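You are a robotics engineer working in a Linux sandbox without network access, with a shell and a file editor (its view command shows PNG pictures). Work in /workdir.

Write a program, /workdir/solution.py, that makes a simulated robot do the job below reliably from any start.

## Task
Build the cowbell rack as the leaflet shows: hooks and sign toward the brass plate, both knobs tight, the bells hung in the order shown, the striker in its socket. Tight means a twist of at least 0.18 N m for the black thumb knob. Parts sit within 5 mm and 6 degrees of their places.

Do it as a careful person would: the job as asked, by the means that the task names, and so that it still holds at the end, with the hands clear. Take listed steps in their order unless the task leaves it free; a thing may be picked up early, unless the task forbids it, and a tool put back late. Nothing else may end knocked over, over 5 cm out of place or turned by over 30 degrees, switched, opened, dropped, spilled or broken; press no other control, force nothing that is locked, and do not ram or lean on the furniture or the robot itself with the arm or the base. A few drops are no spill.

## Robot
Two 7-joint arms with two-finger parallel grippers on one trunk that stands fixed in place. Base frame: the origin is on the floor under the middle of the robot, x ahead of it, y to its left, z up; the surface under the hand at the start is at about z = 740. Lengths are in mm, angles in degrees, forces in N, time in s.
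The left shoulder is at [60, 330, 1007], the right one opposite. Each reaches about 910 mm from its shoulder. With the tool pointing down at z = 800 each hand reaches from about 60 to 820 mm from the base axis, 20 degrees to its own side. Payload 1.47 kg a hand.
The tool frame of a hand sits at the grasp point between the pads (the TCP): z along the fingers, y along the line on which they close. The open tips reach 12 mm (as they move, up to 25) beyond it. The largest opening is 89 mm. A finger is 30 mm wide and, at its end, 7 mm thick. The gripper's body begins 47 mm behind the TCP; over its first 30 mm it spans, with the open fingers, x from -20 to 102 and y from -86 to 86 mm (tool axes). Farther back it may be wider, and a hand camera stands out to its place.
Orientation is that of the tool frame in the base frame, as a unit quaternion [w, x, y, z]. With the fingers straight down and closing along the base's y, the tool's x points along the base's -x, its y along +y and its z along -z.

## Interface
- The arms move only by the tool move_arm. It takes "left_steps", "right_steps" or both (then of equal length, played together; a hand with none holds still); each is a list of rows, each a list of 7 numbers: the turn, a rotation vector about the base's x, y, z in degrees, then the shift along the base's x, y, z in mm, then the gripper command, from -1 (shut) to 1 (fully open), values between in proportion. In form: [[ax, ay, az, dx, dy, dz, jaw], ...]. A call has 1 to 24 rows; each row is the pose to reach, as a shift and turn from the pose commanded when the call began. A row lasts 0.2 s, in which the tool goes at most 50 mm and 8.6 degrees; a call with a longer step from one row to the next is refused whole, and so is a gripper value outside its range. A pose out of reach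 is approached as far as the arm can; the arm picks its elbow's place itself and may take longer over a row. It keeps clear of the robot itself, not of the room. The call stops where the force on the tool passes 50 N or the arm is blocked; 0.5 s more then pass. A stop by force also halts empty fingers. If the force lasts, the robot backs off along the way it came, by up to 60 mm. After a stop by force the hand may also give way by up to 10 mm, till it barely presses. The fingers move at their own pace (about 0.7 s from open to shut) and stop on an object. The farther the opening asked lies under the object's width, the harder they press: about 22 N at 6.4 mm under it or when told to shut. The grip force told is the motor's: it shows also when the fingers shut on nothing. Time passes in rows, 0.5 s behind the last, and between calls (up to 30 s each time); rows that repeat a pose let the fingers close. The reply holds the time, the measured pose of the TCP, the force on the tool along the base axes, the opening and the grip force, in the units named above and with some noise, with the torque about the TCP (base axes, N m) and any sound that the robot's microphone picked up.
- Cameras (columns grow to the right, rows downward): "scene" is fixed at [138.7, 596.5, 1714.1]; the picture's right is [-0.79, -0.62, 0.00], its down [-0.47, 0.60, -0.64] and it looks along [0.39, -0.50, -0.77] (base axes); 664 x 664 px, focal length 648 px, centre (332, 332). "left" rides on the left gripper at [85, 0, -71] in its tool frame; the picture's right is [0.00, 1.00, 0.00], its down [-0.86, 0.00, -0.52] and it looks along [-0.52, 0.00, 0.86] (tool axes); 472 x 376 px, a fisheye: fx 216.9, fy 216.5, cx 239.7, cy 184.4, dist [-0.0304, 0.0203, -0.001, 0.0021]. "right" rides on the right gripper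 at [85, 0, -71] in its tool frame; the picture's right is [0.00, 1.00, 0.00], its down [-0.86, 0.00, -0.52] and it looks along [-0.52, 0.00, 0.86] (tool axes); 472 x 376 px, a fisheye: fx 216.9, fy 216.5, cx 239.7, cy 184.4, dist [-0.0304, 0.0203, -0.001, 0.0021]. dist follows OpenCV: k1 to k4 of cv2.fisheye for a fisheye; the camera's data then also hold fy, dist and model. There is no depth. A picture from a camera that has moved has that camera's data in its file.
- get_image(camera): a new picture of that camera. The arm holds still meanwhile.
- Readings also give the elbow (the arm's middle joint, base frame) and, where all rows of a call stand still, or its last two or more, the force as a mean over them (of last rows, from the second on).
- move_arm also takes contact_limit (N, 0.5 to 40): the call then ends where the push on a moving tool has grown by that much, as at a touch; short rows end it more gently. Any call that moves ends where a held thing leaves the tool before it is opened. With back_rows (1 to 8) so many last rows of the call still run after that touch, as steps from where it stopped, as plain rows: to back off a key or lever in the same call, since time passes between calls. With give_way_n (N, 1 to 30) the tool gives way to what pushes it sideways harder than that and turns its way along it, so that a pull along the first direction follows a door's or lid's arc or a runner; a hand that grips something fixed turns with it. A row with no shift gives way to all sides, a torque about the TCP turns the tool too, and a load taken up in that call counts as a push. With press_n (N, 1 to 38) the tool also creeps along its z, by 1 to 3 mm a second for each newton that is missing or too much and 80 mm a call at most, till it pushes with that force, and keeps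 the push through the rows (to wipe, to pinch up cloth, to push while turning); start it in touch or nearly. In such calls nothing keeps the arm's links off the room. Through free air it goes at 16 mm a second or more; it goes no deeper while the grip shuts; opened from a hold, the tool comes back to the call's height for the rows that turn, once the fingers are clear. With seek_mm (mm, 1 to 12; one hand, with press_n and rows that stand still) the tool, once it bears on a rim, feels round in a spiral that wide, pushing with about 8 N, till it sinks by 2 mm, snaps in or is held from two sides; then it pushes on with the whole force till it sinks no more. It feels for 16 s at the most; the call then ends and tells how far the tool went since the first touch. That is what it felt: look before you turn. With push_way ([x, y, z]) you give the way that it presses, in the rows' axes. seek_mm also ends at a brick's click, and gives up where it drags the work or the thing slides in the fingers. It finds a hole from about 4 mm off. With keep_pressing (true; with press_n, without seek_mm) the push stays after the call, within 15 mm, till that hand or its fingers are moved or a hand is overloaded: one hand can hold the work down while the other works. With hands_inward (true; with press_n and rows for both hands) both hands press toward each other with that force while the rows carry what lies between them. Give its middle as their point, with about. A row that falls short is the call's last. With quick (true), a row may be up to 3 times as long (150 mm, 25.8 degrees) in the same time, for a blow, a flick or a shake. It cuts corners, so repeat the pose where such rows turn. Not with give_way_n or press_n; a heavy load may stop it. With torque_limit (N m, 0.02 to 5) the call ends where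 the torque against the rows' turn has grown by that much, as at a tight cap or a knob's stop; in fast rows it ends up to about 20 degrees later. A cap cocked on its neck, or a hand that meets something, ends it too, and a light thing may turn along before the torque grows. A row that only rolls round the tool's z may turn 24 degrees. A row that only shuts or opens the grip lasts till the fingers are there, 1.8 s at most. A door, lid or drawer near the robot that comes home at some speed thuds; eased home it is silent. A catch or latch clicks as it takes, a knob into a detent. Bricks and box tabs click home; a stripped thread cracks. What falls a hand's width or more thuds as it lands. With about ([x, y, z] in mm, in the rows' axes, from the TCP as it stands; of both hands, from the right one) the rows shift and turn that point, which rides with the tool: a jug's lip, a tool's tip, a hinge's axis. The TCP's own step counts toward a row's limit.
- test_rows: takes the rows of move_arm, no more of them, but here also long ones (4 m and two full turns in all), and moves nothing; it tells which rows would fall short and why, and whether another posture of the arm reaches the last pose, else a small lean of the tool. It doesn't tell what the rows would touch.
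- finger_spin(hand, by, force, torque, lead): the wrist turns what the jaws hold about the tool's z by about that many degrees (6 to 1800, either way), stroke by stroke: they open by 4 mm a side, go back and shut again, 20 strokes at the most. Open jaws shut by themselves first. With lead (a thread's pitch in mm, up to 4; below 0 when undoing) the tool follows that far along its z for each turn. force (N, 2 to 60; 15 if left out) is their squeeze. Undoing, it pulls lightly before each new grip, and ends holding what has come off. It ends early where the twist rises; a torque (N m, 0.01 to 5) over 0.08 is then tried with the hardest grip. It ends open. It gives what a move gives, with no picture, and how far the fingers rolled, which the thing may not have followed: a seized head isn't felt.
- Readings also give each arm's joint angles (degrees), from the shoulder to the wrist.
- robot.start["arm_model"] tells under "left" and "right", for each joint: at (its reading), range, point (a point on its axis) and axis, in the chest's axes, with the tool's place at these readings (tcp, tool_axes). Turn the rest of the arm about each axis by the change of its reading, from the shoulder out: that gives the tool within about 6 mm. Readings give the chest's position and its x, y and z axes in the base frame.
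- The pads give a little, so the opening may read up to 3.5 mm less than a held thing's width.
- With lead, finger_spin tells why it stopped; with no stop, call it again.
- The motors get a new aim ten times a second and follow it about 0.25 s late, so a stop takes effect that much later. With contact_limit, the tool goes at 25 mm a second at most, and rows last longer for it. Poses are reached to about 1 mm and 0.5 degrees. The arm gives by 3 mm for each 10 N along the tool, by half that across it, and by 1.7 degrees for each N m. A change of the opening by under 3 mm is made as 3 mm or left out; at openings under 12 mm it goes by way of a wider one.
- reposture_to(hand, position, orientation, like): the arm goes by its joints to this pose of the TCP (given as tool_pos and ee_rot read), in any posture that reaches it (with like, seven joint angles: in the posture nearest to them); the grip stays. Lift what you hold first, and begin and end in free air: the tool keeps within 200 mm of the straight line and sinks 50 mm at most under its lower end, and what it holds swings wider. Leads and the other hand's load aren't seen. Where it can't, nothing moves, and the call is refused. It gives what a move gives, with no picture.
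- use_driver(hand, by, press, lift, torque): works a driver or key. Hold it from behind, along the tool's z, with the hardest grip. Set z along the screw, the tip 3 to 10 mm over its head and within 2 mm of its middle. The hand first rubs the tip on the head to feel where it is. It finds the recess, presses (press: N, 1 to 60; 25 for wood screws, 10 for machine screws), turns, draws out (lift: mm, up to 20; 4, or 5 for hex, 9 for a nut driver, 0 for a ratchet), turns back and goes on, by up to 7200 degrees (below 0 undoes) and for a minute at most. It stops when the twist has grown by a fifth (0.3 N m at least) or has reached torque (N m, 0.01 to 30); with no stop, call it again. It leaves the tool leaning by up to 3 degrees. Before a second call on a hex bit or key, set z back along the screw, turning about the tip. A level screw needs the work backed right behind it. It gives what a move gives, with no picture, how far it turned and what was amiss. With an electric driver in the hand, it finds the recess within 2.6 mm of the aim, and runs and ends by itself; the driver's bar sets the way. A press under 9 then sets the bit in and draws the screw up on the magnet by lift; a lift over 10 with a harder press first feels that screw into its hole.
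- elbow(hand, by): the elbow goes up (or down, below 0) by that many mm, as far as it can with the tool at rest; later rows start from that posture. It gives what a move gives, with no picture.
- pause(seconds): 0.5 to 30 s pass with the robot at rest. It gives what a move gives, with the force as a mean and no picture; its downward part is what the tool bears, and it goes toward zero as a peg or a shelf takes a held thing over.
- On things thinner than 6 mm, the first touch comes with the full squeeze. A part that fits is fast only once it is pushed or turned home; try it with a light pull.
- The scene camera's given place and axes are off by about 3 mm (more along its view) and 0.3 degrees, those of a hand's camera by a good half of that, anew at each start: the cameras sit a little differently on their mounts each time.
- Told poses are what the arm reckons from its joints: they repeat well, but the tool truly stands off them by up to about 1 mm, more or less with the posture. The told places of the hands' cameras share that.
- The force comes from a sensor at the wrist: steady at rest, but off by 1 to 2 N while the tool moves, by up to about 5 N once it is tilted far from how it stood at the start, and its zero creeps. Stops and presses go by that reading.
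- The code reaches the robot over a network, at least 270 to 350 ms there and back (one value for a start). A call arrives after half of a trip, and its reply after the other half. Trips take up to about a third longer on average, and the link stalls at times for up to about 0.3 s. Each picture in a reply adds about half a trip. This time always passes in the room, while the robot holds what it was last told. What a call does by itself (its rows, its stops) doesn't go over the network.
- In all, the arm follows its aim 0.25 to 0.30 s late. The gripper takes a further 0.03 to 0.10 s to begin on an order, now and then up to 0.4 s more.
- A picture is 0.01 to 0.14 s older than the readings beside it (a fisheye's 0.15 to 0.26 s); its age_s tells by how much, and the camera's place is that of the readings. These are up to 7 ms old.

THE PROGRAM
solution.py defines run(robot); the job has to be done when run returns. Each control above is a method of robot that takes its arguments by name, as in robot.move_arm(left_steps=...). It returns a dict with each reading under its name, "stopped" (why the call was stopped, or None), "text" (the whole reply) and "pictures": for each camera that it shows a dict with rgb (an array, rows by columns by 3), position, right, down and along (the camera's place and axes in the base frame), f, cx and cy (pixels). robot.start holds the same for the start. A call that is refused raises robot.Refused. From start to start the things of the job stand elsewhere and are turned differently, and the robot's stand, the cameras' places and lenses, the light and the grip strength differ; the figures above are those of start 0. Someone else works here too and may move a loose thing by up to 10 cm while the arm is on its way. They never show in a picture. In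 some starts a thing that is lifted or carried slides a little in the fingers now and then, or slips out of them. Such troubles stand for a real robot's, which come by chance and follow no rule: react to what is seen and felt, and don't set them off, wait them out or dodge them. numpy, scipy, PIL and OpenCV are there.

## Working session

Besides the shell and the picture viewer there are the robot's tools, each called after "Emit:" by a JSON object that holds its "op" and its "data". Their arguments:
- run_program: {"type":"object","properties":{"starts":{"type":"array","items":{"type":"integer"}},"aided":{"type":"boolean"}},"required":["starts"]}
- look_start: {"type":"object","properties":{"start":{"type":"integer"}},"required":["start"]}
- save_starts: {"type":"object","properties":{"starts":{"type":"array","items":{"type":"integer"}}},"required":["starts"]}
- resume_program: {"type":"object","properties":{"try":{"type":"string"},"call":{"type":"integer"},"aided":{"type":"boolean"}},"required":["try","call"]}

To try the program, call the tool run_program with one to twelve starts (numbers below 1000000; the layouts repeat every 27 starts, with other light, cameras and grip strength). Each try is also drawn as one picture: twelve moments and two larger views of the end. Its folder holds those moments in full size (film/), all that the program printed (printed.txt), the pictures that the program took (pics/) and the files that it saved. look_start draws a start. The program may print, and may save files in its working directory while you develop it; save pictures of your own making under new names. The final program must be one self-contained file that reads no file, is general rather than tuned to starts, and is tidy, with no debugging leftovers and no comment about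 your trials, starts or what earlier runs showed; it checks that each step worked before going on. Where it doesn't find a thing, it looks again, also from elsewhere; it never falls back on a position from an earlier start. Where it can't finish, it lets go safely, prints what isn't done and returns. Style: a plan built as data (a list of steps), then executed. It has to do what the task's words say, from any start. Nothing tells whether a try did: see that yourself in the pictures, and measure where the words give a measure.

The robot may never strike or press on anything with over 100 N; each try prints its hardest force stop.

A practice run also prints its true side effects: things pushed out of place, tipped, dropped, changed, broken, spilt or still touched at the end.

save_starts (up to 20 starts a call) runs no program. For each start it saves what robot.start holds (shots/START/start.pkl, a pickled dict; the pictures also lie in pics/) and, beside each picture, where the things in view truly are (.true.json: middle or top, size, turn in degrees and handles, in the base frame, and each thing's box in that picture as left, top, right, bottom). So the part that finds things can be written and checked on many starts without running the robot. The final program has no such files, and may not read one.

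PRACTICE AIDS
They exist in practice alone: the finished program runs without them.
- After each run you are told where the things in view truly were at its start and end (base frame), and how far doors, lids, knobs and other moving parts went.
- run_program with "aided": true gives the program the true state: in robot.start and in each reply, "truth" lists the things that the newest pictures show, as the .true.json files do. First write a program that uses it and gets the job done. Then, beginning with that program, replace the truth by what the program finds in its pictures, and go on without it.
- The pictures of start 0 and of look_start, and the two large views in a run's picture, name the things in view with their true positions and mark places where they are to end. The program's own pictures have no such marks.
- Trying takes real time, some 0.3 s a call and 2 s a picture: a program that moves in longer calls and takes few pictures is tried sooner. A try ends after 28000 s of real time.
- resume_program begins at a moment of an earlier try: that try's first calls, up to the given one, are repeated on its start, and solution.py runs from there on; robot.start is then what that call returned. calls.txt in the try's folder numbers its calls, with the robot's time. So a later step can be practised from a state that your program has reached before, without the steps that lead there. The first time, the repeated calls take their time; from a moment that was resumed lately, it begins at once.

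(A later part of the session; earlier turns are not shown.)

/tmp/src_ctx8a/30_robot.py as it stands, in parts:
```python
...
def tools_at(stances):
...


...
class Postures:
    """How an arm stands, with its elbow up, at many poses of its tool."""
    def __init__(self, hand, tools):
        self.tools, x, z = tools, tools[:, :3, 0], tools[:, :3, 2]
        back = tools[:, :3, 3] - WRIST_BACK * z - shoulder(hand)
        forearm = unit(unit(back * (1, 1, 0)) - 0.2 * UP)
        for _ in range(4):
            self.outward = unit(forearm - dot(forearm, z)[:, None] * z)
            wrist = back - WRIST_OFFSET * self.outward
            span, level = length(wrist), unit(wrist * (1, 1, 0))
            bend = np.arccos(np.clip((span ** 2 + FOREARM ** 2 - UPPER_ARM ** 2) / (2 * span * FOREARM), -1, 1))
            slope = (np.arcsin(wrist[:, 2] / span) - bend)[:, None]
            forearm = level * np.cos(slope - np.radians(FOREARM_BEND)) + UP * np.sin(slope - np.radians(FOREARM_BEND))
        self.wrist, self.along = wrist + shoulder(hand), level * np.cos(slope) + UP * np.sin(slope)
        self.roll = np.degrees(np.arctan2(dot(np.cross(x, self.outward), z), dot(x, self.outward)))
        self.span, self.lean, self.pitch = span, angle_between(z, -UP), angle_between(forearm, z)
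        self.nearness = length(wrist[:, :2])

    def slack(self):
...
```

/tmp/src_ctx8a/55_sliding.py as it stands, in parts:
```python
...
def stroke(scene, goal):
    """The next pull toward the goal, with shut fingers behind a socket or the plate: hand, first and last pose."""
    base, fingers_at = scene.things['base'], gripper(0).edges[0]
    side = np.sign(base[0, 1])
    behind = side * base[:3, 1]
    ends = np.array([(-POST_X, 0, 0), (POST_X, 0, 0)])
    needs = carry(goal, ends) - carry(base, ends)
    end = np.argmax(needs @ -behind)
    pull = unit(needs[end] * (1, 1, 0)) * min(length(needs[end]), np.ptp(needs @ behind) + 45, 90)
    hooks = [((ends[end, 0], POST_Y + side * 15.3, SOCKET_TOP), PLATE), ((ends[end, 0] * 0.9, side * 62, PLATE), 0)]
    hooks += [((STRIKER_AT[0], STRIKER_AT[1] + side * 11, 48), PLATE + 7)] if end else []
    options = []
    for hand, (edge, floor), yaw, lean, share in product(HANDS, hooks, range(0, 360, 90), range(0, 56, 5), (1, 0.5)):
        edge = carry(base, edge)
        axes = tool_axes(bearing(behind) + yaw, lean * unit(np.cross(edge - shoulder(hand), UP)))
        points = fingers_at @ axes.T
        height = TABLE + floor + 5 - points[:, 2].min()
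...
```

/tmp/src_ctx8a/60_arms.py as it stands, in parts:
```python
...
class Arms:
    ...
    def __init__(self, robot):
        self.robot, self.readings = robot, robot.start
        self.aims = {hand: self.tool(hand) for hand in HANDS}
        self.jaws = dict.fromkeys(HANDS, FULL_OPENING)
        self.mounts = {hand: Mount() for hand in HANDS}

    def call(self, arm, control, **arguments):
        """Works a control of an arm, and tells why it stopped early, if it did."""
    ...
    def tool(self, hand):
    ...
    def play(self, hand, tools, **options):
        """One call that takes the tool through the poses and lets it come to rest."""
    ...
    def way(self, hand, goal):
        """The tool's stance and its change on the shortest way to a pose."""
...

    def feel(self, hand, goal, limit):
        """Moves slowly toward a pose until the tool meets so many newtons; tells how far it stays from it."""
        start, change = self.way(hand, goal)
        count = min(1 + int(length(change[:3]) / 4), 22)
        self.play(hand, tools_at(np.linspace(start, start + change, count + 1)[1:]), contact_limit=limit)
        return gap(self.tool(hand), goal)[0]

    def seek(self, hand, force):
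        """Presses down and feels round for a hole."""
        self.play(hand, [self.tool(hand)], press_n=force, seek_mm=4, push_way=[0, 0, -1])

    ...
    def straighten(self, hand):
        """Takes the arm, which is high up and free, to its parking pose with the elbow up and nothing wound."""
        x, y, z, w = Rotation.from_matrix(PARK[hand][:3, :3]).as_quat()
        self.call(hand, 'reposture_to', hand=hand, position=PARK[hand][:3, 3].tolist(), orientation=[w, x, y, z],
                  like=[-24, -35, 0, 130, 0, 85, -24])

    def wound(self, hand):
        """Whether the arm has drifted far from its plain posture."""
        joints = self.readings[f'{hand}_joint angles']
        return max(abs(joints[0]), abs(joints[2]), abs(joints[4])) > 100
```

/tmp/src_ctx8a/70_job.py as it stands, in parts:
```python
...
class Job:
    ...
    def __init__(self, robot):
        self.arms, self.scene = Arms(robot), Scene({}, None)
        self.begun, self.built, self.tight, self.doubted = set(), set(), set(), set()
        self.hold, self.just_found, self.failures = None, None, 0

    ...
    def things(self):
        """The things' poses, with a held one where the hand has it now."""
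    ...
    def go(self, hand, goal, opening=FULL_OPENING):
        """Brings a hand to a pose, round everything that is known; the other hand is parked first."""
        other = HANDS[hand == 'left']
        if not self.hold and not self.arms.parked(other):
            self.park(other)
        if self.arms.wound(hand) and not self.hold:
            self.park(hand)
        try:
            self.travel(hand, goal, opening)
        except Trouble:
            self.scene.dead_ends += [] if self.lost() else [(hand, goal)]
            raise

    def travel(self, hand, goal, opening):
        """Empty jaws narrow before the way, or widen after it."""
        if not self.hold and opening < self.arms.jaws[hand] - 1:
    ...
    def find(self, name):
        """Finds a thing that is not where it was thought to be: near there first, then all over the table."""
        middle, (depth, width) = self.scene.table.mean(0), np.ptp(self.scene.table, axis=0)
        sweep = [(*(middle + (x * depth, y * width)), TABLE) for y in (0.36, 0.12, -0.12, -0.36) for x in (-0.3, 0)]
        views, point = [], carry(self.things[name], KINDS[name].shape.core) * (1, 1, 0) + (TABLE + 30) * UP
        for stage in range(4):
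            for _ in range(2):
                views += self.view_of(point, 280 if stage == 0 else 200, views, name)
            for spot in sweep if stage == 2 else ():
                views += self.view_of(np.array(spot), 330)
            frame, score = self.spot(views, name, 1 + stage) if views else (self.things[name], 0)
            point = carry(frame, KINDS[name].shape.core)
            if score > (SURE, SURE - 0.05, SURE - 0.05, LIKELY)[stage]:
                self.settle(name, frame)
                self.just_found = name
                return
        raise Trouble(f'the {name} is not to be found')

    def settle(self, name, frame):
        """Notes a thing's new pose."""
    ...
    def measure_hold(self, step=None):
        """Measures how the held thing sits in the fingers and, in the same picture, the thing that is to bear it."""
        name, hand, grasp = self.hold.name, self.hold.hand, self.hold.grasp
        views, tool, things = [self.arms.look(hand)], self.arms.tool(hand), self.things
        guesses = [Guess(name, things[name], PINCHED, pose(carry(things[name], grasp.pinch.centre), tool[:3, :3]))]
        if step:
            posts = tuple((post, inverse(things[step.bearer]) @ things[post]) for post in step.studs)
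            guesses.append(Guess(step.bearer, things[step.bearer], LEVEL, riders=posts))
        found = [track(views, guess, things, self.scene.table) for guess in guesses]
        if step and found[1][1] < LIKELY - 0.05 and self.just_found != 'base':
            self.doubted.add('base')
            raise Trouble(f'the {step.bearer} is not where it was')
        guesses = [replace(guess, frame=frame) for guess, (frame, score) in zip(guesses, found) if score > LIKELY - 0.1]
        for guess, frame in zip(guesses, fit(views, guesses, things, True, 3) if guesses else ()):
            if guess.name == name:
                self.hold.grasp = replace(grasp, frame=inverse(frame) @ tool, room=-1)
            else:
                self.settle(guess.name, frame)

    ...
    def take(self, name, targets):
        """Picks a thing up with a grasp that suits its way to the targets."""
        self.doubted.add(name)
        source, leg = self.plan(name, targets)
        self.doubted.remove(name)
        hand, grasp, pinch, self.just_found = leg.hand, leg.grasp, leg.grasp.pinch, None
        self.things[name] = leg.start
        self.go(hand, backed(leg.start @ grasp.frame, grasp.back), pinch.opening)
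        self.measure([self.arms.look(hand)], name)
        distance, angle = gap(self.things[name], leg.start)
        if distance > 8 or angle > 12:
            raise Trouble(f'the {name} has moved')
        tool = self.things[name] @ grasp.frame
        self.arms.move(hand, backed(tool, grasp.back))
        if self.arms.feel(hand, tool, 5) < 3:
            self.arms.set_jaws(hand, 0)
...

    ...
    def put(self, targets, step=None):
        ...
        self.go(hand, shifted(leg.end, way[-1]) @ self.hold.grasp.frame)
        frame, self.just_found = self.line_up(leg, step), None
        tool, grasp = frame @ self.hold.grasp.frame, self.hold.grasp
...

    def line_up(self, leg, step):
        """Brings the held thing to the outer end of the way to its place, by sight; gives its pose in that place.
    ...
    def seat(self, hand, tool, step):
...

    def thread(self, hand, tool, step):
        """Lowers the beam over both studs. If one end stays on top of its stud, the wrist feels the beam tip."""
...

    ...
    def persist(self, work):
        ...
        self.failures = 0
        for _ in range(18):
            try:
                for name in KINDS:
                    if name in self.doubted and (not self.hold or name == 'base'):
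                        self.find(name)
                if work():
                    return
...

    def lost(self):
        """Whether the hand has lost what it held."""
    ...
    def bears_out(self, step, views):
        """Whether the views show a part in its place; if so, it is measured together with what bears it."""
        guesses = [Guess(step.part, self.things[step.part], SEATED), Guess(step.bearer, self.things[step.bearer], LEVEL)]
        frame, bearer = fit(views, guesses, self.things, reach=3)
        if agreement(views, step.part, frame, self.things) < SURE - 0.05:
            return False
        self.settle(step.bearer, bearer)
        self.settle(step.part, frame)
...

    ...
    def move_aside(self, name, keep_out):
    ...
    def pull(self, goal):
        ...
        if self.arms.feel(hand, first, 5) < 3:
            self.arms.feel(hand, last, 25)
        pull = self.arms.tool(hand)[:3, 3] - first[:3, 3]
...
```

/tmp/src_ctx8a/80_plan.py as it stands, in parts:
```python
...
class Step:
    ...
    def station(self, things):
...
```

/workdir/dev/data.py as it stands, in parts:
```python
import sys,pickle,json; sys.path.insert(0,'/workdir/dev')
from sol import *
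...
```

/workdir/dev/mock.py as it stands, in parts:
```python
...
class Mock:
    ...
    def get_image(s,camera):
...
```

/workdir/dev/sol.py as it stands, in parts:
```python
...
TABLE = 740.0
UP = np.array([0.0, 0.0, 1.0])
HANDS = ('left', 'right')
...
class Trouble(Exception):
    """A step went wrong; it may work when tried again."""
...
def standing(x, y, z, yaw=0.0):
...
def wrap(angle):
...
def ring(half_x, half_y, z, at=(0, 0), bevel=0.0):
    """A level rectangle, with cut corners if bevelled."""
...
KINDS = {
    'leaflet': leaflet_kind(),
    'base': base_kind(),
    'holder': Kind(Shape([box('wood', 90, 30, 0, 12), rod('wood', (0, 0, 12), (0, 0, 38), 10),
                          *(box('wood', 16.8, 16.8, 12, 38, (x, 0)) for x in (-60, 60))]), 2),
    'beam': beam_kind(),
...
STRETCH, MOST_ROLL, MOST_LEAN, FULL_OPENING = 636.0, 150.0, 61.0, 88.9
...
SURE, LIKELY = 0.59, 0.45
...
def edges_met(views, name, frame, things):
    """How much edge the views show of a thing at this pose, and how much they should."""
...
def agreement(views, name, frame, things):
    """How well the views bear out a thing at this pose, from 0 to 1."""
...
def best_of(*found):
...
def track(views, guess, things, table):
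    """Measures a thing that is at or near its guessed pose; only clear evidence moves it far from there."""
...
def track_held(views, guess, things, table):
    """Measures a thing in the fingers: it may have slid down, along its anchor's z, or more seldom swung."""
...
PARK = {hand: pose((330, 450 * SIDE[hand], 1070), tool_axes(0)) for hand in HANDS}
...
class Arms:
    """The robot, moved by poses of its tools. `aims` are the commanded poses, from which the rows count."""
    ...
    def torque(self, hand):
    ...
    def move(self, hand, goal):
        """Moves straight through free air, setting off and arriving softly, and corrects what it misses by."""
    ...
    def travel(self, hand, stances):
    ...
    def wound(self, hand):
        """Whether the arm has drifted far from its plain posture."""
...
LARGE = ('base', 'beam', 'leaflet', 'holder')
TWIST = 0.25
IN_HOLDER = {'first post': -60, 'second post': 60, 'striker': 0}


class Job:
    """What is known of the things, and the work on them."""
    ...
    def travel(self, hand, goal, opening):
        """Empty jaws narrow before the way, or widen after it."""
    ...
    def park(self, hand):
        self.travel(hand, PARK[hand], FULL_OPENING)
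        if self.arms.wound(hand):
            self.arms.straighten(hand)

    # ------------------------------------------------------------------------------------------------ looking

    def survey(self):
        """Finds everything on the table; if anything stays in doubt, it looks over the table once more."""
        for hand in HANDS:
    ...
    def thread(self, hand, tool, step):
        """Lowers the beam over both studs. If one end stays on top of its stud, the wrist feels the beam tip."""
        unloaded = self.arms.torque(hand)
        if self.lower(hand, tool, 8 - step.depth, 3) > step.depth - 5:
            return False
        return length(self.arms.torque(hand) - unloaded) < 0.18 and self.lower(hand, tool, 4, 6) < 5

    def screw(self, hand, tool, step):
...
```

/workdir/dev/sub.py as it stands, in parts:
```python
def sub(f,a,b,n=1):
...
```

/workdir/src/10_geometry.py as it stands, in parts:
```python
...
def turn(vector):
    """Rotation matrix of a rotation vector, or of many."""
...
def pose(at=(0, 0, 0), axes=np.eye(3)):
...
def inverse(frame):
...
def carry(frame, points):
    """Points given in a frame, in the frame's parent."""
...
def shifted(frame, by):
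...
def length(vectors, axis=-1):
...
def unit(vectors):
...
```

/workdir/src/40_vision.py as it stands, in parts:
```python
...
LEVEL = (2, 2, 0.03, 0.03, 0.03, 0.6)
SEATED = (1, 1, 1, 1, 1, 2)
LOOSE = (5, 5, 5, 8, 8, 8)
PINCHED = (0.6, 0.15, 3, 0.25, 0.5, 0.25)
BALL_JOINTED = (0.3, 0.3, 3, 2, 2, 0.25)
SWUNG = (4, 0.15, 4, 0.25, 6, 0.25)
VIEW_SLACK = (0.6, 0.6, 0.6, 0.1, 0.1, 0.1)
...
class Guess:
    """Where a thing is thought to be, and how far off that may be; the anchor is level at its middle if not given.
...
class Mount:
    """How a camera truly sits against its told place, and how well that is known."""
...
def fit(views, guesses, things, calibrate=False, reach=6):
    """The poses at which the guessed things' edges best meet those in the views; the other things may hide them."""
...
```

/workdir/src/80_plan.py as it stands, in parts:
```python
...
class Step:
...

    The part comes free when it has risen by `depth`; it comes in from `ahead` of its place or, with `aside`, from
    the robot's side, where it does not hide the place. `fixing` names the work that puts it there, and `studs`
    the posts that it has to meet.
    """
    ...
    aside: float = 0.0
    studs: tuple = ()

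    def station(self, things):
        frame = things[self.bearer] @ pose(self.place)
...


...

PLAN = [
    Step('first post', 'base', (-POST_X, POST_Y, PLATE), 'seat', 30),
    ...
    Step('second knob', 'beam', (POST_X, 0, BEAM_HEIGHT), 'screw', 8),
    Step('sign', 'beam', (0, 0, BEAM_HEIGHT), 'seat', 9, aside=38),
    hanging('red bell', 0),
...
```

```bash
cd /workdir && cat > /tmp/e2.py <<'EOF'
import sys; sys.path.insert(0,'/workdir/dev')
from sub import sub
# slip freedom per kind
sub('40_vision.py',"""PINCHED = (0.6, 0.15, 3, 0.25, 0.5, 0.25)
BALL_JOINTED = (0.3, 0.3, 3, 2, 2, 0.25)
SWUNG""","""PINCHED = {name: (0.6, 0.15, 3, 0.25, 0.5, 0.25) for name in KINDS}
PINCHED.update(beam=(0.6, 0.15, 3, 0.25, 2, 0.25), striker=(0.3, 0.3, 3, 2, 2, 0.25))
SWUNG""")
sub('70_job.py','''        guesses = [Guess(name, things[name], PINCHED, pose(carry(things[name], grasp.pinch.centre), tool[:3, :3]))]
        if step:
            posts = tuple((post, inverse(things[step.bearer]) @ things[post]) for post in step.studs)
            guesses.append(Guess(step.bearer, things[step.bearer], LEVEL, riders=posts))
        found = [track(views, guess, things, self.scene.table) for guess in guesses]
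        if step and found[1][1] < LIKELY - 0.05 and self.just_found != 'base':
            self.doubted.add('base')
            raise Trouble(f'the {step.bearer} is not where it was')
''','''        across = tool[:3, 1]
        down = unit(across * across[2] - UP)
        anchor = pose(carry(things[name], grasp.pinch.centre), np.c_[np.cross(across, down), across, down])
        guesses = [Guess(name, things[name], PINCHED[name], anchor)]
        found = [track_held(views, guesses[0], things, self.scene.table)]
        if step:
            posts = tuple((post, inverse(things[step.bearer]) @ things[post]) for post in step.studs)
            guesses.append(Guess(step.bearer, things[step.bearer], LEVEL, riders=posts))
            found.append(track(views, guesses[1], things, self.scene.table))
            in_sight = edges_met(views, step.bearer, things[step.bearer], things)[1] > 100
            if in_sight and found[1][1] < LIKELY - 0.05 and not self.failures:
                self.doubted.add('base')
                raise Trouble(f'the {step.bearer} is not where it was')
''')
sub('70_job.py',"self.hold, self.just_found, self.failures = None, None, 0","self.hold, self.failures = None, 0")
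sub('70_job.py',"""                self.settle(name, frame)
                self.just_found = name
                return
""","""                return self.settle(name, frame)
""")
sub('70_job.py',"hand, grasp, pinch, self.just_found = leg.hand, leg.grasp, leg.grasp.pinch, None","hand, grasp, pinch = leg.hand, leg.grasp, leg.grasp.pinch")
sub('70_job.py',"frame, self.just_found = self.line_up(leg, step), None","frame = self.line_up(leg, step)")
sub('70_job.py',"""        for _ in range(18):
            try:
                for name in KINDS:
                    if name in self.doubted and (not self.hold or name == 'base'):
                        self.find(name)
""","""        for _ in range(30):
            try:
                if self.hold and 'base' in self.doubted:
                    self.move_aside(self.hold.name, carry(self.things['base'], ring(260, 130, 50)))
                for name in KINDS:
                    if name in self.doubted and not self.hold:
                        self.find(name)
""")
# sign
sub('70_job.py','''    def thread(self''','''    def slot(self, hand, tool, step):
        """Seats the sign and rubs it lengthwise, so that an end that rests on the slot's wall drops in."""
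        if not self.seat(hand, tool, step):
            return False
        seated, along = self.arms.tool(hand), self.things[step.part][:3, 0]
        if seated[2, 3] > tool[2, 3] + 1:
            self.arms.play(hand, [shifted(seated, 2.5 * side * along - 1.5 * UP) for side in (1, 1, 1, -1, -1, -1, 0)])
        return True

    def thread(self''')
sub('70_job.py','''        guesses = [Guess(step.part, self.things[step.part], SEATED), Guess(step.bearer, self.things[step.bearer], LEVEL)]
        frame, bearer = fit(views, guesses, self.things, reach=3)
        if agreement(views, step.part, frame, self.things) < SURE - 0.05:
            return False
''','''        things, found = self.things, []
        for start in (things[step.part], *(step.station(things).frame @ snag for snag in step.snags)):
            guesses = [Guess(step.part, start, SEATED), Guess(step.bearer, things[step.bearer], LEVEL)]
            frames = fit(views, guesses, things, reach=3)
            found.append((frames, agreement(views, step.part, frames[0], things) - 0.04 * bool(found)))
        (frame, bearer), score = best_of(*found)
        if score < SURE - 0.05:
            return False
''')
sub('80_plan.py','''`fixing` names the work that puts it there, and `studs`
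    the posts that it has to meet.''','''`fixing` names the work that puts it there, `studs`
    the posts that it has to meet, and `snags` the poses near its place in which it can stick.''')
sub('80_plan.py',"""    studs: tuple = ()
""","""    studs: tuple = ()
    snags: tuple = ()
""")
sub('80_plan.py',"""PLAN = [""","""PROPPED = tuple(pose((3.6 * end, 0, 4.5), turn((0, -3.7 * end, 0))) for end in (-1, 1))
PLAN = [""")
sub('80_plan.py',"'seat', 9, aside=38)","'slot', 9, aside=38, snags=PROPPED)")
sub('60_arms.py',"seek_mm=4","seek_mm=6")
# slow pull
sub('60_arms.py','''    def feel(self, hand, goal, limit):''','''    def feel(self, hand, goal, limit, stride=4.0):''')
sub('60_arms.py',"count = min(1 + int(length(change[:3]) / 4), 22)","count = min(1 + int(length(change[:3]) / stride), 23)")
sub('70_job.py',"self.arms.feel(hand, last, 25)","self.arms.feel(hand, last, 25, 2.5)")
sub('55_sliding.py',"np.ptp(needs @ behind) + 45, 90)","np.ptp(needs @ behind) + 45, 65)")
# stuck arm
sub('60_arms.py',"""        self.mounts = {hand: Mount() for hand in HANDS}
""","""        self.mounts = {hand: Mount() for hand in HANDS}
        self.balked = set()
""")
sub('60_arms.py',"""                  like=[-24, -35, 0, 130, 0, 85, -24])
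""","""                  like=[-24, -35, 0, 130, 0, 85, -24])
        self.balked.discard(hand)
""")
sub('60_arms.py','''        """Whether the arm has drifted far from its plain posture."""
        joints = self.readings[f'{hand}_joint angles']
        return max(abs(joints[0]), abs(joints[2]), abs(joints[4])) > 100''','''        """Whether the arm has drifted far from its plain posture, or has balked at a way."""
        joints = self.readings[f'{hand}_joint angles']
        return hand in self.balked or max(abs(joints[0]), 20 - joints[1], abs(joints[2]), abs(joints[4])) > 100''')
sub('70_job.py',"""        except Trouble:
            self.scene.dead_ends += [] if self.lost() else [(hand, goal)]
            raise
""","""        except Trouble:
            if not self.lost():
                self.scene.dead_ends.append((hand, goal))
                self.arms.balked.add(hand)
            raise
""")
sub('30_robot.py',"""        self.nearness = length(wrist[:, :2])
""","""        self.nearness = length(wrist[:, :2])
""")
EOF
python /tmp/e2.py && python build.py && cat > dev/t_near.py <<'EOF'
from data import *
import re,glob
# nearness of planned stances in the real runs
N=[]
for f in glob.glob('/workdir/runs/020_start*/log.txt'):
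    for m in re.finditer(r'\[(\d+) \d+s\]\s+plan (\w+ ?\w*?)\s+(held)?\s*(left|right) pinch .*? from \[(.*?)\] to \[(.*?)\]',open(f).read()):
        for k in (5,6):
            s=np.array(m[k].split(),float);P=Postures(m[4],tools_at(s)[None]);N.append((round(P.nearness[0]),round(P.span[0]),f[-10:-8],m[1],m[2],s.tolist()))
print(*sorted(N)[:12],sep='\n')
for y in (149.9,-30):
  for l in ((0,0),(-10,-18),(-25,-43)):
    P=Postures('right',tools_at(np.array([360.4,-227.7,1001,y,*l]))[None]);print(y,l,P.nearness,P.span)
print(Postures('left',PARK['left'][None]).nearness)
EOF
cd dev && python t_near.py
```

```text
1964 lines
(311, 314, '64', '494', 'white bell', [446.2, -312.2, 809.2, 42.5, -0.0, 0.0])
(311, 316, '58', '494', 'yellow bell', [445.8, -355.5, 820.1, -14.3, -0.0, -0.0])
(312, 322, '64', '503', 'white bell', [446.2, -310.5, 839.5, 42.2, 0.2, 0.2])
(312, 324, '58', '505', 'yellow bell', [445.5, -354.9, 850.0, -14.4, -0.2, 0.3])
(316, 323, '75', '518', 'red bell', [452.2, -315.4, 826.5, -53.1, 0.0, 0.0])
(316, 326, '54', '323', 'green bell', [453.1, -293.5, 843.8, -76.2, -9.6, -2.4])
(316, 330, '75', '528', 'red bell', [452.0, -315.6, 857.1, -53.6, -0.1, -0.1])
(318, 323, '54', '313', 'green bell', [454.3, -293.7, 814.0, -76.9, -9.7, -2.3])
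(327, 333, '75', '507', 'red bell', [455.9, -403.6, 826.5, -52.6, -0.0, -0.0])
(328, 342, '64', '431', 'red bell', [424.5, -505.6, 856.7, -5.0, 0.1, -0.1])
(329, 336, '64', '421', 'red bell', [424.7, -507.0, 826.5, -5.3, -0.0, -0.0])
(335, 337, '66', '238', 'first knob', [470.4, 358.6, 797.4, -1.1, -0.1, -0.1])
149.9 (0, 0) [241.34] [341.07]
149.9 (-10, -18) [192.39] [288.45]
149.9 (-25, -43) [168.48] [237.38]
-30 (0, 0) [241.34] [341.07]
-30 (-10, -18) [192.39] [288.45]
-30 (-25, -43) [168.48] [237.38]
[219.47]
```

```bash
cd /workdir && cat > /tmp/e3.py <<'EOF'
import sys; sys.path.insert(0,'/workdir/dev')
from sub import sub
sub('70_job.py',"""        self.travel(hand, PARK[hand], FULL_OPENING)
        if self.arms.wound(hand):
""","""        try:
            self.travel(hand, PARK[hand], FULL_OPENING)
        except Trouble:
            if self.arms.tool(hand)[2, 3] < TABLE + 230:
                raise
            self.arms.balked.add(hand)
        if self.arms.wound(hand):
""")
sub('/dev/wrap.py'[1:],"CAP=650","CAP=1000")
EOF
python /tmp/e3.py && python build.py && cp dev/sol.py dev/sol_x.py && cat > dev/x_helix.py <<'EOF'
from sol_x import *
np.set_printoptions(suppress=True,precision=2,linewidth=200)
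def run(robot):
    A=Arms(robot);h='right';A.jaws[h]=0;T=A.tool(h);T[:3,3]=(680.8,-35.2,972);Z=965.8;out=open('x.txt','w')
    u=turn((0,0,-81))[:,0];v=np.cross(UP,u)
    def at(F,z): return pose((*F[:2,3],z),F[:3,:3])
    def log(*a): print(*a,file=out,flush=True)
    def state(tag,t0): log('  ',tag,(A.tool(h)[:3,3]-T[:3,3]+(0,0,972-Z))@np.c_[u,v,UP],'F',A.readings[h+'_wrist_force'],'T',(A.torque(h)-t0)@np.c_[u,v,UP])
    def truth():
        t=robot.get_image(camera=h).get('truth') or []
        log('   truth',[(x['name'][-6:],x['centre'],x['tilt']) for x in t if 'post' in x['name'] or 'beam' in x['name']])
    for du,dv,yaw in TRIALS:
        log('trial',du,dv,yaw);G=pose(T[:3,3]+du*u+dv*v,turn((0,0,yaw))@T[:3,:3]);A.move(h,G);t0=A.torque(h)
        A.feel(h,at(G,Z-4),3);state('probe',t0);truth();z=A.tool(h)[2,3]
        if z>Z-3 or length(A.torque(h)-t0)>.12:
            k=np.arange(1,21);a=k*np.pi/5;r=3.2*np.minimum(1,np.minimum(k/3,(20-k)/2))
            A.play(h,[shifted(at(G,z-0.15*i-.5),q*(np.cos(b)*u+np.sin(b)*v)) for i,b,q in zip(k,a,r)]);state('helix',t0);truth()
        A.feel(h,at(G,Z-9),3);state('deep',t0);ok=A.tool(h)[2,3]<Z-7 and length(A.torque(h)-t0)<.18;log('   OK' if ok else '   FAIL')
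        if not ok: A.move(h,G);A.move(h,T);A.feel(h,at(T,Z-9),3);state('again',t0)
        if A.tool(h)[2,3]<Z-7: A.feel(h,at(A.tool(h),937),6);state('seat',t0)
        A.move(h,at(A.tool(h),972))
TRIALS=[(0,0,0),(0,2.8,0),(2.8,0,0),(0,-2.8,0),(-2.8,0,0),(0,0,.9),(0,1.5,-.7),(2.5,2.5,0)]
EOF
printf "import sys; sys.path.insert(0,'/workdir/dev')\nfrom x_helix import run\n" > solution.py
(cd /workdir && OMP_NUM_THREADS=1 OPENBLAS_NUM_THREADS=1 nohup python dev/mock.py 6 1 3 12 19 5:sign:2 7:red_bell:1 9:first_post:1 8:striker:1 14:beam:1 > /tmp/mock1.txt 2>&1 &)
```

```text
1969 lines
```

Emit:
{"op": "resume_program", "data": {"try": "020_start56", "call": 111, "aided": true}}

```text
start 56: the program ran to its end; ended at 404 s after 70 calls; force stops 0; side effects: rk beam is still touched; picture: runs/021_start56/film.png
truly, at the start (base frame, mm): slate rack base middle [658.0, -39.0, 765.0], turned -81.0 degrees; oak post middle [549.0, 220.0, 840.0], turned -72.0 degrees; oak post middle [663.0, 257.0, 840.0], turned -72.0 degrees; hook beam middle [481.0, -172.0, 753.0], turned 97.0 degrees; supper sign middle [689.0, 317.0, 765.0], turned 1.0 degrees; red cowbell middle [557.0, -441.0, 782.0], turned 85.0 degrees; yellow cowbell middle [611.0, -350.0, 778.0], turned 55.0 degrees; green cowbell middle [833.0, -283.0, 776.0], turned -162.0 degrees; white cowbell middle [488.0, -425.0, 773.0], turned -111.0 degrees; bell striker middle [606.0, 238.0, 805.0], turned -72.0 degrees; black thumb knob middle [444.0, 103.0, 751.0], turned -145.0 degrees; black thumb knob middle [525.0, 109.0, 751.0], turned 60.0 degrees; wooden parts holder middle [606.0, 238.0, 760.0], turned 18.0 degrees
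truly, at the end (base frame, mm): slate rack base middle [658.0, -39.0, 765.0], turned -81.0 degrees; oak post middle [655.0, 131.0, 848.0], turned -81.0 degrees; oak post middle [705.0, -202.0, 849.0], turned -171.0 degrees; hook beam middle [659.0, -39.0, 955.0], turned -82.0 degrees; supper sign middle [689.0, 317.0, 765.0], turned 1.0 degrees; red cowbell middle [557.0, -441.0, 782.0], turned 85.0 degrees; yellow cowbell middle [611.0, -350.0, 778.0], turned 55.0 degrees; green cowbell middle [833.0, -283.0, 776.0], turned -162.0 degrees; white cowbell middle [488.0, -425.0, 773.0], turned -111.0 degrees; bell striker middle [606.0, 238.0, 805.0], turned -72.0 degrees; black thumb knob middle [444.0, 103.0, 751.0], turned -145.0 degrees; black thumb knob middle [525.0, 109.0, 751.0], turned 60.0 degrees; bell rack leaflet middle [911.0, 9.0, 873.0], turned -88.0 degrees; wooden parts holder middle [606.0, 238.0, 760.0], turned 18.0 degrees
```

```bash
cd /workdir; cat runs/021_start56/x.txt | sed -E 's/ +/ /g'; cat /tmp/mock1.txt
```

```text
trial 0 0 0
 probe [ 0.11 0.08 -2.6 ] F [0.5, -0.4, 0.7] T [ 0.01 0.29 -0.01]
 truth [('k post', [655.0, 131.0, 848.0], 0), ('k post', [705.0, -202.0, 848.0], 0), ('k beam', [659.0, -39.0, 946.0], 1)]
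 helix [-0.33 0.46 -5.8 ] F [0.3, -0.5, 0.3] T [0.02 0.28 0.01]
 truth [('k post', [655.0, 131.0, 849.0], 0), ('k post', [705.0, -202.0, 848.0], 0), ('k beam', [660.0, -39.0, 943.0], 2)]
 deep [-0.22 0.54 -8.7 ] F [0.4, -0.4, 0.7] T [0. 0.27 0.02]
 FAIL
 again [-0.47 -0.43 -8.2 ] F [0.1, -0.3, -0.1] T [ 0.06 0.13 -0.03]
 seat [ -0.81 0.03 -11.2 ] F [0.4, -0.3, 0.8] T [0.01 0.21 0. ]
trial 0 2.8 0
 probe [ 0.47 2.35 -4.3 ] F [0.3, -0.1, -1.1] T [-0.01 -0.02 0.01]
 truth [('k post', [655.0, 130.0, 848.0], 0), ('k post', [706.0, -202.0, 849.0], 0), ('k beam', [662.0, -39.0, 945.0], 4)]
 deep [ 0.24 2.8 -8.3 ] F [0.3, -0.4, -0.8] T [-0.01 0.04 0.01]
 OK
 seat [ -0.2 2.56 -10.8 ] F [0.3, -0.4, 0.5] T [-0.01 0.26 0. ]
trial 2.8 0 0
 probe [ 2.94 0.65 -3.9 ] F [0.3, -0.1, -1.1] T [-0.03 -0.01 0.02]
 truth [('k post', [655.0, 130.0, 848.0], 0), ('k post', [705.0, -203.0, 849.0], 1), ('k beam', [660.0, -42.0, 945.0], 4)]
 deep [ 2.73 -0.03 -9.4 ] F [0.1, -0.2, -1.2] T [-0.01 0. 0. ]
 OK
 seat [ 2.48 0.92 -11.3 ] F [0.1, -0.4, 0.5] T [-0.05 0.02 0. ]
trial 0 -2.8 0
 probe [ 0.19 -3.27 -4.7 ] F [0.3, -0.2, -1.0] T [ 0.03 -0.02 0. ]
 truth [('k post', [655.0, 130.0, 848.0], 0), ('k post', [704.0, -202.0, 849.0], 1), ('k beam', [656.0, -40.0, 944.0], 4)]
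 deep [ 0.01 -3.14 -9.5 ] F [0.4, -0.3, -1.1] T [ 0.02 0.01 -0.02]
 OK
 seat [ -0.45 -3.47 -25.6 ] F [0.5, -0.1, 1.0] T [ 0.07 0.02 -0.03]
trial -2.8 0 0
 probe [-2.86 -0.15 1. ] F [0.3, -0.3, 0.7] T [-0.01 -0.02 -0.01]
 truth [('k post', [655.0, 131.0, 848.0], 0), ('k post', [705.0, -202.0, 849.0], 0), ('k beam', [659.0, -36.0, 950.0], 0)]
 helix [-2.88 0.35 1.1 ] F [0.0, -0.3, 5.2] T [ 0.01 -0.18 -0.08]
 truth [('k post', [655.0, 131.0, 848.0], 0), ('k post', [705.0, -202.0, 848.0], 0), ('k beam', [659.0, -36.0, 950.0], 0)]
 deep [-3.05 0.58 1. ] F [0.2, -0.1, 1.2] T [-0.02 0.03 -0.01]
 FAIL
 again [-0.48 0.18 -8.4 ] F [0.4, -0.3, 0.6] T [-0.02 0.24 -0.01]
 seat [ -0.4 0.67 -11.5 ] F [0.2, -0.5, 1.0] T [-0.03 0. -0.01]
trial 0 0 0.9
 probe [ 0.62 0.1 -3.8 ] F [0.3, -0.4, -1.1] T [ 0.03 -0. 0. ]
 truth [('k post', [655.0, 131.0, 848.0], 0), ('k post', [706.0, -202.0, 849.0], 0), ('k beam', [660.0, -40.0, 945.0], 4)]
 deep [ 0.15 0.28 -9.4 ] F [0.4, -0.3, -1.2] T [ 0.01 -0.01 0. ]
 OK
 seat [ 0.03 0.2 -26.1 ] F [-0.1, 0.0, 3.5] T [-0.07 -0.24 -0.04]
trial 0 1.5 -0.7
 probe [-0.4 1.28 -3. ] F [0.5, 0.0, 0.6] T [-0. 0.24 -0.02]
 truth [('k post', [655.0, 131.0, 848.0], 0), ('k post', [705.0, -202.0, 848.0], 0), ('k beam', [661.0, -38.0, 946.0], 1)]
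 helix [-0.21 1.86 -6.7 ] F [0.6, -0.1, 0.0] T [-0.01 0.13 -0.01]
 truth [('k post', [655.0, 130.0, 849.0], 0), ('k post', [705.0, -202.0, 849.0], 0), ('k beam', [661.0, -39.0, 943.0], 3)]
 deep [-0.11 1.84 -9.2 ] F [0.2, -0.2, 0.7] T [ 0.03 0.24 -0.03]
 FAIL
 again [ 0.55 -0.39 -8.8 ] F [0.1, -0.2, -1.1] T [ 0.02 -0.03 -0.01]
 seat [ 0.35 -0.36 -26.1 ] F [-0.3, 0.0, 3.2] T [-0.01 -0.23 -0.01]
trial 2.5 2.5 0
 probe [2.29 3.59 0.7 ] F [0.2, -0.5, 0.5] T [-0.03 0. 0.02]
 truth [('k post', [655.0, 131.0, 849.0], 0), ('k post', [705.0, -201.0, 848.0], 0), ('k beam', [663.0, -41.0, 950.0], 0)]
 helix [2.69 2.31 1. ] F [0.7, 0.2, 5.1] T [-0.03 -0.06 0.02]
 truth [('k post', [655.0, 130.0, 849.0], 1), ('k post', [704.0, -202.0, 849.0], 1), ('k beam', [662.0, -42.0, 950.0], 0)]
 deep [2.66 2.72 1. ] F [0.4, 0.0, 1.7] T [-0.02 0. 0.02]
 FAIL
 again [-0.31 -0.05 -9. ] F [0.3, -0.3, 0.5] T [-0.01 0.23 0. ]
 seat [ -0.63 0.5 -11.4 ] F [0.2, -0.5, 1.1] T [-0.05 0.02 0.01]
6 11 calls 286 sim 846 cpu 57 MB 286 {}
1 11 calls 476 sim 1268 cpu 83 MB 323 {'RELAY': 4, 'FIND': 5, 'stroke': 5, 'ASIDE': 3}
3 11 calls 335 sim 957 cpu 71 MB 323 {'RELAY': 2, 'FIND': 1, 'stroke': 1}
12 11 calls 409 sim 1100 cpu 75 MB 325 {'TROUBLE': 5, 'RELAY': 2, 'FIND': 6, 'stroke': 1, 'ASIDE': 1}
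19 11 calls 429 sim 1148 cpu 81 MB 327 {'RELAY': 2, 'FIND': 3, 'stroke': 3, 'ASIDE': 3}
Not done: sign, red bell, yellow bell, green bell, white bell, striker - the fingers missed the sign
5:sign:2 5 calls 416 sim 1152 cpu 110 MB 329 {'TROUBLE': 16, 'FIND': 16, 'stroke': 1, 'MOCK': 30}
7:red_bell:1 11 calls 433 sim 1142 cpu 80 MB 329 {'TROUBLE': 1, 'RELAY': 8, 'FIND': 2, 'stroke': 1, 'ASIDE': 1}
9:first_post:1 11 calls 363 sim 1010 cpu 79 MB 329 {'TROUBLE': 1, 'RELAY': 2, 'FIND': 3, 'stroke': 2, 'MOCK': 2}
8:striker:1 11 calls 395 sim 1093 cpu 85 MB 329 {'TROUBLE': 1, 'RELAY': 4, 'FIND': 4, 'stroke': 3}
Not done: beam, first knob, second knob, sign, red bell, yellow bell, green bell, white bell, striker - no hand can bring the beam to its place
14:beam:1 2 calls 175 sim 347 cpu 131 MB 329 {'TROUBLE': 16, 'FIND': 15, 'ASIDE': 1}
```

```bash
cd /workdir && cat > /tmp/e4.py <<'EOF'
import sys; sys.path.insert(0,'/workdir/dev')
from sub import sub
sub('70_job.py','''        """Lowers the beam over both studs. If one end stays on top of its stud, the wrist feels the beam tip."""
        unloaded = self.arms.torque(hand)
        if self.lower(hand, tool, 8 - step.depth, 3) > step.depth - 5:
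            return False
        return length(self.arms.torque(hand) - unloaded) < 0.18 and self.lower(hand, tool, 4, 6) < 5
''','''        """Lowers the beam over both studs, trying a little to each side while the wrist feels an end stay on top."""
        unloaded, axes = self.arms.torque(hand), self.things[step.part][:3, :3]
        for aside in PECKS @ axes.T:
            if aside.any():
                lifted = shifted(self.arms.tool(hand), 3.5 * UP)
                self.arms.play(hand, [lifted, *2 * [shifted(tool, aside + (lifted - tool)[2, 3] * UP)]])
            entered = self.lower(hand, shifted(tool, aside), 6 - step.depth, 3) < step.depth - 4
            if entered and length(self.arms.torque(hand) - unloaded) < 0.12:
                return self.lower(hand, shifted(tool, aside / 2), 4, 6) < 5
        return False
''')
sub('70_job.py','''TWIST = 0.25
''','''TWIST = 0.25
PECKS = np.array([(0, 0, 0), *(2.3 * turn(way * UP)[:, 0] for way in (90, 270, 30, 210, 330, 150))])
''')
EOF
python /tmp/e4.py && python build.py && cp dev/sol.py dev/sol_x.py && cat > dev/x_helix.py <<'EOF'
from sol_x import *
np.set_printoptions(suppress=True,precision=2,linewidth=200)
def run(robot):
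    J=Job(robot);A=J.arms;h='right';A.jaws[h]=0;T=A.tool(h);T[:3,3]=(680.8,-35.2,939.7);out=open('x.txt','w')
    B=standing(0,0,0,-81);u,v=B[:3,0],B[:3,1];J.scene.things['beam']=B
    def log(*a): print(*a,file=out,flush=True)
    lower=J.lower
    def spy(*a):
        r=lower(*a);log('  ',(A.tool(h)[:3,3]-T[:3,3])@B[:3,:3],'Fz',A.readings[h+'_wrist_force'][2],'T',(A.torque(h)-t0)@B[:3,:3]);return r
    J.lower=spy
    for du,dv,yaw in TRIALS:
        G=pose(T[:3,3]+du*u+dv*v,turn((0,0,yaw))@T[:3,:3]);A.move(h,shifted(G,40*UP));t0=A.torque(h);log('trial',du,dv,yaw)
        ok=J.thread(h,G,PLAN[2]);t=robot.get_image(camera=h).get('truth') or []
        log('   ',ok,[(x['centre'],x['tilt']) for x in t if 'post' in x['name'] or 'beam' in x['name']])
        A.move(h,shifted(G,40*UP))
TRIALS=[(0,0,0),(0,1.5,0),(2,0,0),(0,-2,0),(-2.5,0,0),(0,0,-.5),(1.5,1.5,0)]
EOF
sed -E "s/ +/ /g; s/ [0-9]+s\]/]/; s/ mount.*//" mock/5:sign:2/log.txt | awk '/STEP sign/{f=1} f' | cut -c1-200 | head -40; grep -B6 MOCK mock/9:first_post:1/log.txt | cut -c1-220 | head -20
```

```text
1975 lines
[164] STEP sign
[164] plan sign left pinch (0, 0, 34) from [696. 398.6 790. -39. -18.9 -23.3] to [675.9 -21. 978.1 -95.4 -29.7 2.8] 
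[169] track sign 1 0.91 [703.4 392.6 740. ] [ -0. 0. -39.] moved [ 0.2 -0.2 -0. ] [ 0. 0. -0.] | truth d[-0.4 0.4 0. ] yaw -39 tilt 0
[170] move_arm left {'contact_limit': 5} [696.2 398.4 790. ] F [0, 0, 0] T [0, 0, 0] w 30.0 
[173] hold sign | truth d[-0.3 0.3 0.1] yaw -39 tilt 0
[173] plan sign held left pinch (0, 0, 34) from [696.2 398.4 820. -39. -18.9 -23.3] to [676. -21.1 978.2 -95.5 -29.7 2.9] 
[174] move_arm left {} [668.5 347.6 897. ] F [0, 0, 0] T [0, 0, 0] w 0 the held thing left the tool 
[174] TROUBLE a part slipped out of the left hand [(array([668.5, 347.6, 897. ]), [0, 0, 0, 0, 0, 0, 0], 0)] 
[174] FIND sign
[180] track sign 2 0.00 [675.1 -30.1 928. ] [ 0.1 0.1 -95.4] moved [0. 0. 0.] [ 0. -0. -0.] | truth d[ -69.6 486.3 -143. ] yaw -29 tilt 0
[180] search sign 2 0.71 [585.7 471.3 810. ] [ 28.8 86.6 -28.8] | truth d[-0.3 -0.2 0. ] yaw -29 tilt 0
[180] misfit sign 127.94 [-490.4 -136.4 -101.3] [-45.8 81.2 45.7]
[180] plan sign left pinch (-30, 0, 34) from [617. 447.9 848.7 -36.7 17.9 24. ] to [678.7 8.3 967.1 -95.4 -59.6 5.7] 
[184] track sign 1 0.87 [585.9 470.7 810. ] [ 28.8 86.6 -28.8] moved [ 0.2 -0.5 -0. ] [-0. 0. -0.] | truth d[-0.5 0.3 0. ] yaw -29 tilt 0
[186] move_arm left {'contact_limit': 5} [617.2 447.4 848.7] F [0, 0, 0] T [0, 0, 0] w 30.0 
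[187] MOCK collision -4.0 [617.2 447.4 848.7]
[187] MOCK collision -4.0 [617.2 447.4 848.7]
[189] TROUBLE the fingers missed the sign [(array([645.1, 426.6, 909. ]), [0, 0, 0, 0, 0, 0, 0], np.float64(30.0))] 
[189] FIND sign
[195] track sign 2 0.00 [675.1 -30.1 928. ] [ 0.1 0.1 -95.4] moved [0. 0. 0.] [ 0. -0. -0.] | truth d[ -69.6 486.3 -143. ] yaw -29 tilt 0
[195] search sign 2 0.82 [585.6 471.1 810. ] [ 28.9 86.6 -28.9] | truth d[-0.1 -0. 0. ] yaw -29 tilt 0
[195] misfit sign 127.91 [-490.2 -136.5 -101.3] [-45.7 81.2 45.6]
[195] plan sign left pinch (-30, 0, 34) from [620.2 445.2 856. -36.9 18. 24. ] to [679.4 15.6 971.4 -95.4 -59.6 5.7] 
[200] track sign 1 0.89 [586. 470.8 810. ] [ 28.9 86.6 -28.9] moved [ 0.3 -0.4 -0. ] [ 0. 0. -0.1] | truth d[-0.5 0.3 0. ] yaw -29 tilt 0
[202] move_arm left {'contact_limit': 5} [620.5 444.8 856. ] F [0, 0, 0] T [0, 0, 0] w 30.0 
[203] MOCK collision -4.0 [620.5 444.8 856. ]
[203] MOCK collision -4.0 [620.5 444.8 856. ]
[205] TROUBLE the fingers missed the sign [(array([645. , 426.4, 909. ]), [0, 0, 0, 0, 0, 0, 0], np.float64(30.0))] 
[205] FIND sign
[211] track sign 2 0.00 [675.1 -30.1 928. ] [ 0.1 0.1 -95.4] moved [0. 0. 0.] [ 0. -0. -0.] | truth d[ -69.6 486.3 -143. ] yaw -29 tilt 0
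[211] search sign 2 0.82 [585.6 471.2 810. ] [ 28.9 86.6 -28.9] | truth d[-0.1 -0.1 0. ] yaw -29 tilt 0
[211] misfit sign 127.91 [-490.2 -136.5 -101.3] [-45.7 81.2 45.6]
[211] plan sign left pinch (-30, 0, 34) from [616.8 447.8 848.7 -36.9 18. 24. ] to [678.7 8.3 967.1 -95.4 -59.6 5.7] 
[215] track sign 1 0.89 [586. 470.8 810. ] [ 28.9 86.6 -28.9] moved [ 0.3 -0.4 -0. ] [ 0. 0. -0.1] | truth d[-0.4 0.3 0. ] yaw -29 tilt 0
[217] move_arm left {'contact_limit': 5} [617.1 447.4 848.7] F [0, 0, 0] T [0, 0, 0] w 30.0 
[218] MOCK collision -4.0 [617.1 447.4 848.7]
[218] MOCK collision -4.0 [617.1 447.4 848.7]
[220] TROUBLE the fingers missed the sign [(array([644.9, 426.4, 909. ]), [0, 0, 0, 0, 0, 0, 0], np.float64(30.0))] 
[220] FIND sign
[226] track sign 2 0.00 [675.1 -30.1 928. ] [ 0.1 0.1 -95.4] moved [0. 0. 0.] [ 0. -0. -0.] | truth d[ -69.6 486.3 -143. ] yaw -29 tilt 0
[28 29s]   search second knob 8 0.87 [437.8 323.8 740. ] [  0.    0.  179.1] | truth d[0.2 0.2 0. ] yaw -39 tilt 0
[28 32s] slide [716.8  77.1 740. ] [  0.   0. -70.] -> [642.1  49.9 740. ] [  0.    0.  -87.3]
[28 33s]  stroke right [759.2 -91.5 799.3 -70.    4.8 -14.2] [-67.  -20.4]
[32 33s]   track base 1 0.74 [717.   77.3 740. ] [ -0.   0. -70.] moved [ 0.2  0.1 -0. ] [ 0.  0. -0.] | truth d[ 0.  -0.3  0. ] yaw -70 tilt 0
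[33 33s]     move_arm right {'contact_limit': 5} [759.2 -91.5 799.3] F [0, 0, 0] T [0, 0, 0] w 0.0   
[34 33s]     move_arm right {'contact_limit': 25} [ 692.2 -111.9  799.3] F [0, 0, 0] T [0, 0, 0] w 0.0   
[34 33s] MOCK collision -0.1 [ 697.  -110.4  799.3]
[34 33s] MOCK collision -0.1 [ 697.  -110.4  799.3]
```

Emit:
{"op": "resume_program", "data": {"try": "020_start56", "call": 111, "aided": true}}

```text
start 56: the program ran to its end; ended at 388 s after 62 calls; force stops 0; side effects: rk beam is still touched; picture: runs/022_start56/film.png
truly, at the start (base frame, mm): slate rack base middle [658.0, -39.0, 765.0], turned -81.0 degrees; oak post middle [549.0, 220.0, 840.0], turned -72.0 degrees; oak post middle [663.0, 257.0, 840.0], turned -72.0 degrees; hook beam middle [481.0, -172.0, 753.0], turned 97.0 degrees; supper sign middle [689.0, 317.0, 765.0], turned 1.0 degrees; red cowbell middle [557.0, -441.0, 782.0], turned 85.0 degrees; yellow cowbell middle [611.0, -350.0, 778.0], turned 55.0 degrees; green cowbell middle [833.0, -283.0, 776.0], turned -162.0 degrees; white cowbell middle [488.0, -425.0, 773.0], turned -111.0 degrees; bell striker middle [606.0, 238.0, 805.0], turned -72.0 degrees; black thumb knob middle [444.0, 103.0, 751.0], turned -145.0 degrees; black thumb knob middle [525.0, 109.0, 751.0], turned 60.0 degrees; wooden parts holder middle [606.0, 238.0, 760.0], turned 18.0 degrees
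truly, at the end (base frame, mm): slate rack base middle [658.0, -39.0, 765.0], turned -81.0 degrees; oak post middle [655.0, 131.0, 848.0], turned -81.0 degrees; oak post middle [705.0, -202.0, 848.0], turned -171.0 degrees; hook beam middle [661.0, -40.0, 959.0], turned -82.0 degrees; supper sign middle [689.0, 317.0, 765.0], turned 1.0 degrees; red cowbell middle [557.0, -441.0, 782.0], turned 85.0 degrees; yellow cowbell middle [611.0, -350.0, 778.0], turned 55.0 degrees; green cowbell middle [833.0, -283.0, 776.0], turned -162.0 degrees; white cowbell middle [488.0, -425.0, 773.0], turned -111.0 degrees; bell striker middle [606.0, 238.0, 805.0], turned -72.0 degrees; black thumb knob middle [444.0, 103.0, 751.0], turned -145.0 degrees; black thumb knob middle [525.0, 109.0, 751.0], turned 60.0 degrees; bell rack leaflet middle [911.0, 9.0, 873.0], turned -88.0 degrees; wooden parts holder middle [606.0, 238.0, 760.0], turned 18.0 degrees
```

```bash
cd /workdir; cat runs/022_start56/x.txt | sed -E 's/ +/ /g'
```

```text
trial 0 0 0
 [ 0.41 0.64 21.8 ] Fz -1.1 T [0.03 0.01 0. ]
 [0.24 0.87 0.3 ] Fz 3.5 T [-0.07 -0.03 0.04]
 True [([656.0, 131.0, 849.0], 1), ([705.0, -202.0, 848.0], 0), ([660.0, -39.0, 924.0], 0)]
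trial 0 1.5 0
 [-0.28 2.07 21.9 ] Fz 0.6 T [0.01 0.27 0.01]
 [-0.2 3.88 21.7 ] Fz 0.8 T [0.01 0.25 0. ]
 [ 0.02 0.1 21.9 ] Fz 0.6 T [-0.02 0.32 0.03]
 [ 1.57 2.89 21.1 ] Fz -0.5 T [-0. 0.06 0. ]
 [ 0.76 4.13 20.1 ] Fz 0.4 T [0. 0.22 0.03]
 False [([655.0, 131.0, 849.0], 0), ([707.0, -201.0, 849.0], 1), ([664.0, -39.0, 938.0], 4)]
trial 2 0 0
 [ 2.24 -0.56 21. ] Fz -0.2 T [ 0.02 0.17 -0.02]
 [ 2.09 1.69 21.1 ] Fz -0.3 T [ 0. 0.2 -0.01]
 [ 2.17 -2.27 21.1 ] Fz -0.4 T [ 0.02 0.13 -0.01]
 [ 4.12 0.46 21.1 ] Fz -0.7 T [ 0.05 0.1 -0.02]
 [ 4.22 0.45 19.6 ] Fz 0.5 T [ 0. 0.21 -0.01]
 False [([655.0, 130.0, 848.0], 0), ([706.0, -203.0, 849.0], 1), ([660.0, -43.0, 937.0], 4)]
trial 0 -2 0
 [ 0.2 -2.56 20.5 ] Fz -1.2 T [ 0.01 -0.01 0.01]
 [-0.05 -2.22 5.6 ] Fz 1.3 T [0.03 0.06 0.02]
 False [([655.0, 131.0, 848.0], 0), ([705.0, -202.0, 849.0], 1), ([657.0, -40.0, 924.0], 0)]
trial -2.5 0 0
 [-1.84 -0.11 32.4 ] Fz 0.6 T [-0.02 0.01 0. ]
 [-3.46 2.47 32.2 ] Fz 0.6 T [-0.03 0. 0.01]
 [-2.5 -3.65 32.2 ] Fz -0.3 T [-0.03 0.08 0.04]
 [ 0.04 0.9 21.1 ] Fz -1.0 T [-0.02 -0.05 0. ]
 [-0.7 0.72 5.2 ] Fz 0.5 T [-0.04 -0.04 0. ]
 False [([656.0, 131.0, 849.0], 0), ([705.0, -201.0, 848.0], 0), ([660.0, -39.0, 924.0], 0)]
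trial 0 0 -0.5
 [-0.15 0.33 21.7 ] Fz 0.8 T [0.01 0.27 0.02]
 [-0.4 2.59 21.5 ] Fz 0.2 T [0.01 0.2 0. ]
 [-0.23 -2.09 20.7 ] Fz -1.1 T [ 0.02 -0. 0.01]
 [-0.89 -1.17 5.2 ] Fz 0.8 T [-0.01 0.03 0.04]
 False [([655.0, 131.0, 849.0], 0), ([705.0, -202.0, 849.0], 0), ([658.0, -39.0, 924.0], 0)]
trial 1.5 1.5 0
 [ 1.5 1.18 21.6 ] Fz 0.4 T [-0.02 0.22 0. ]
 [ 1.21 4.47 21.4 ] Fz 0.3 T [-0.03 0.19 -0.01]
 [ 0.94 -0.45 20.4 ] Fz -1.1 T [ 0.01 -0. -0.01]
 [0.23 0.17 4.9 ] Fz 0.8 T [ 0.02 0.06 -0.01]
 True [([655.0, 131.0, 849.0], 0), ([705.0, -202.0, 849.0], 0), ([660.0, -39.0, 924.0], 0)]
```

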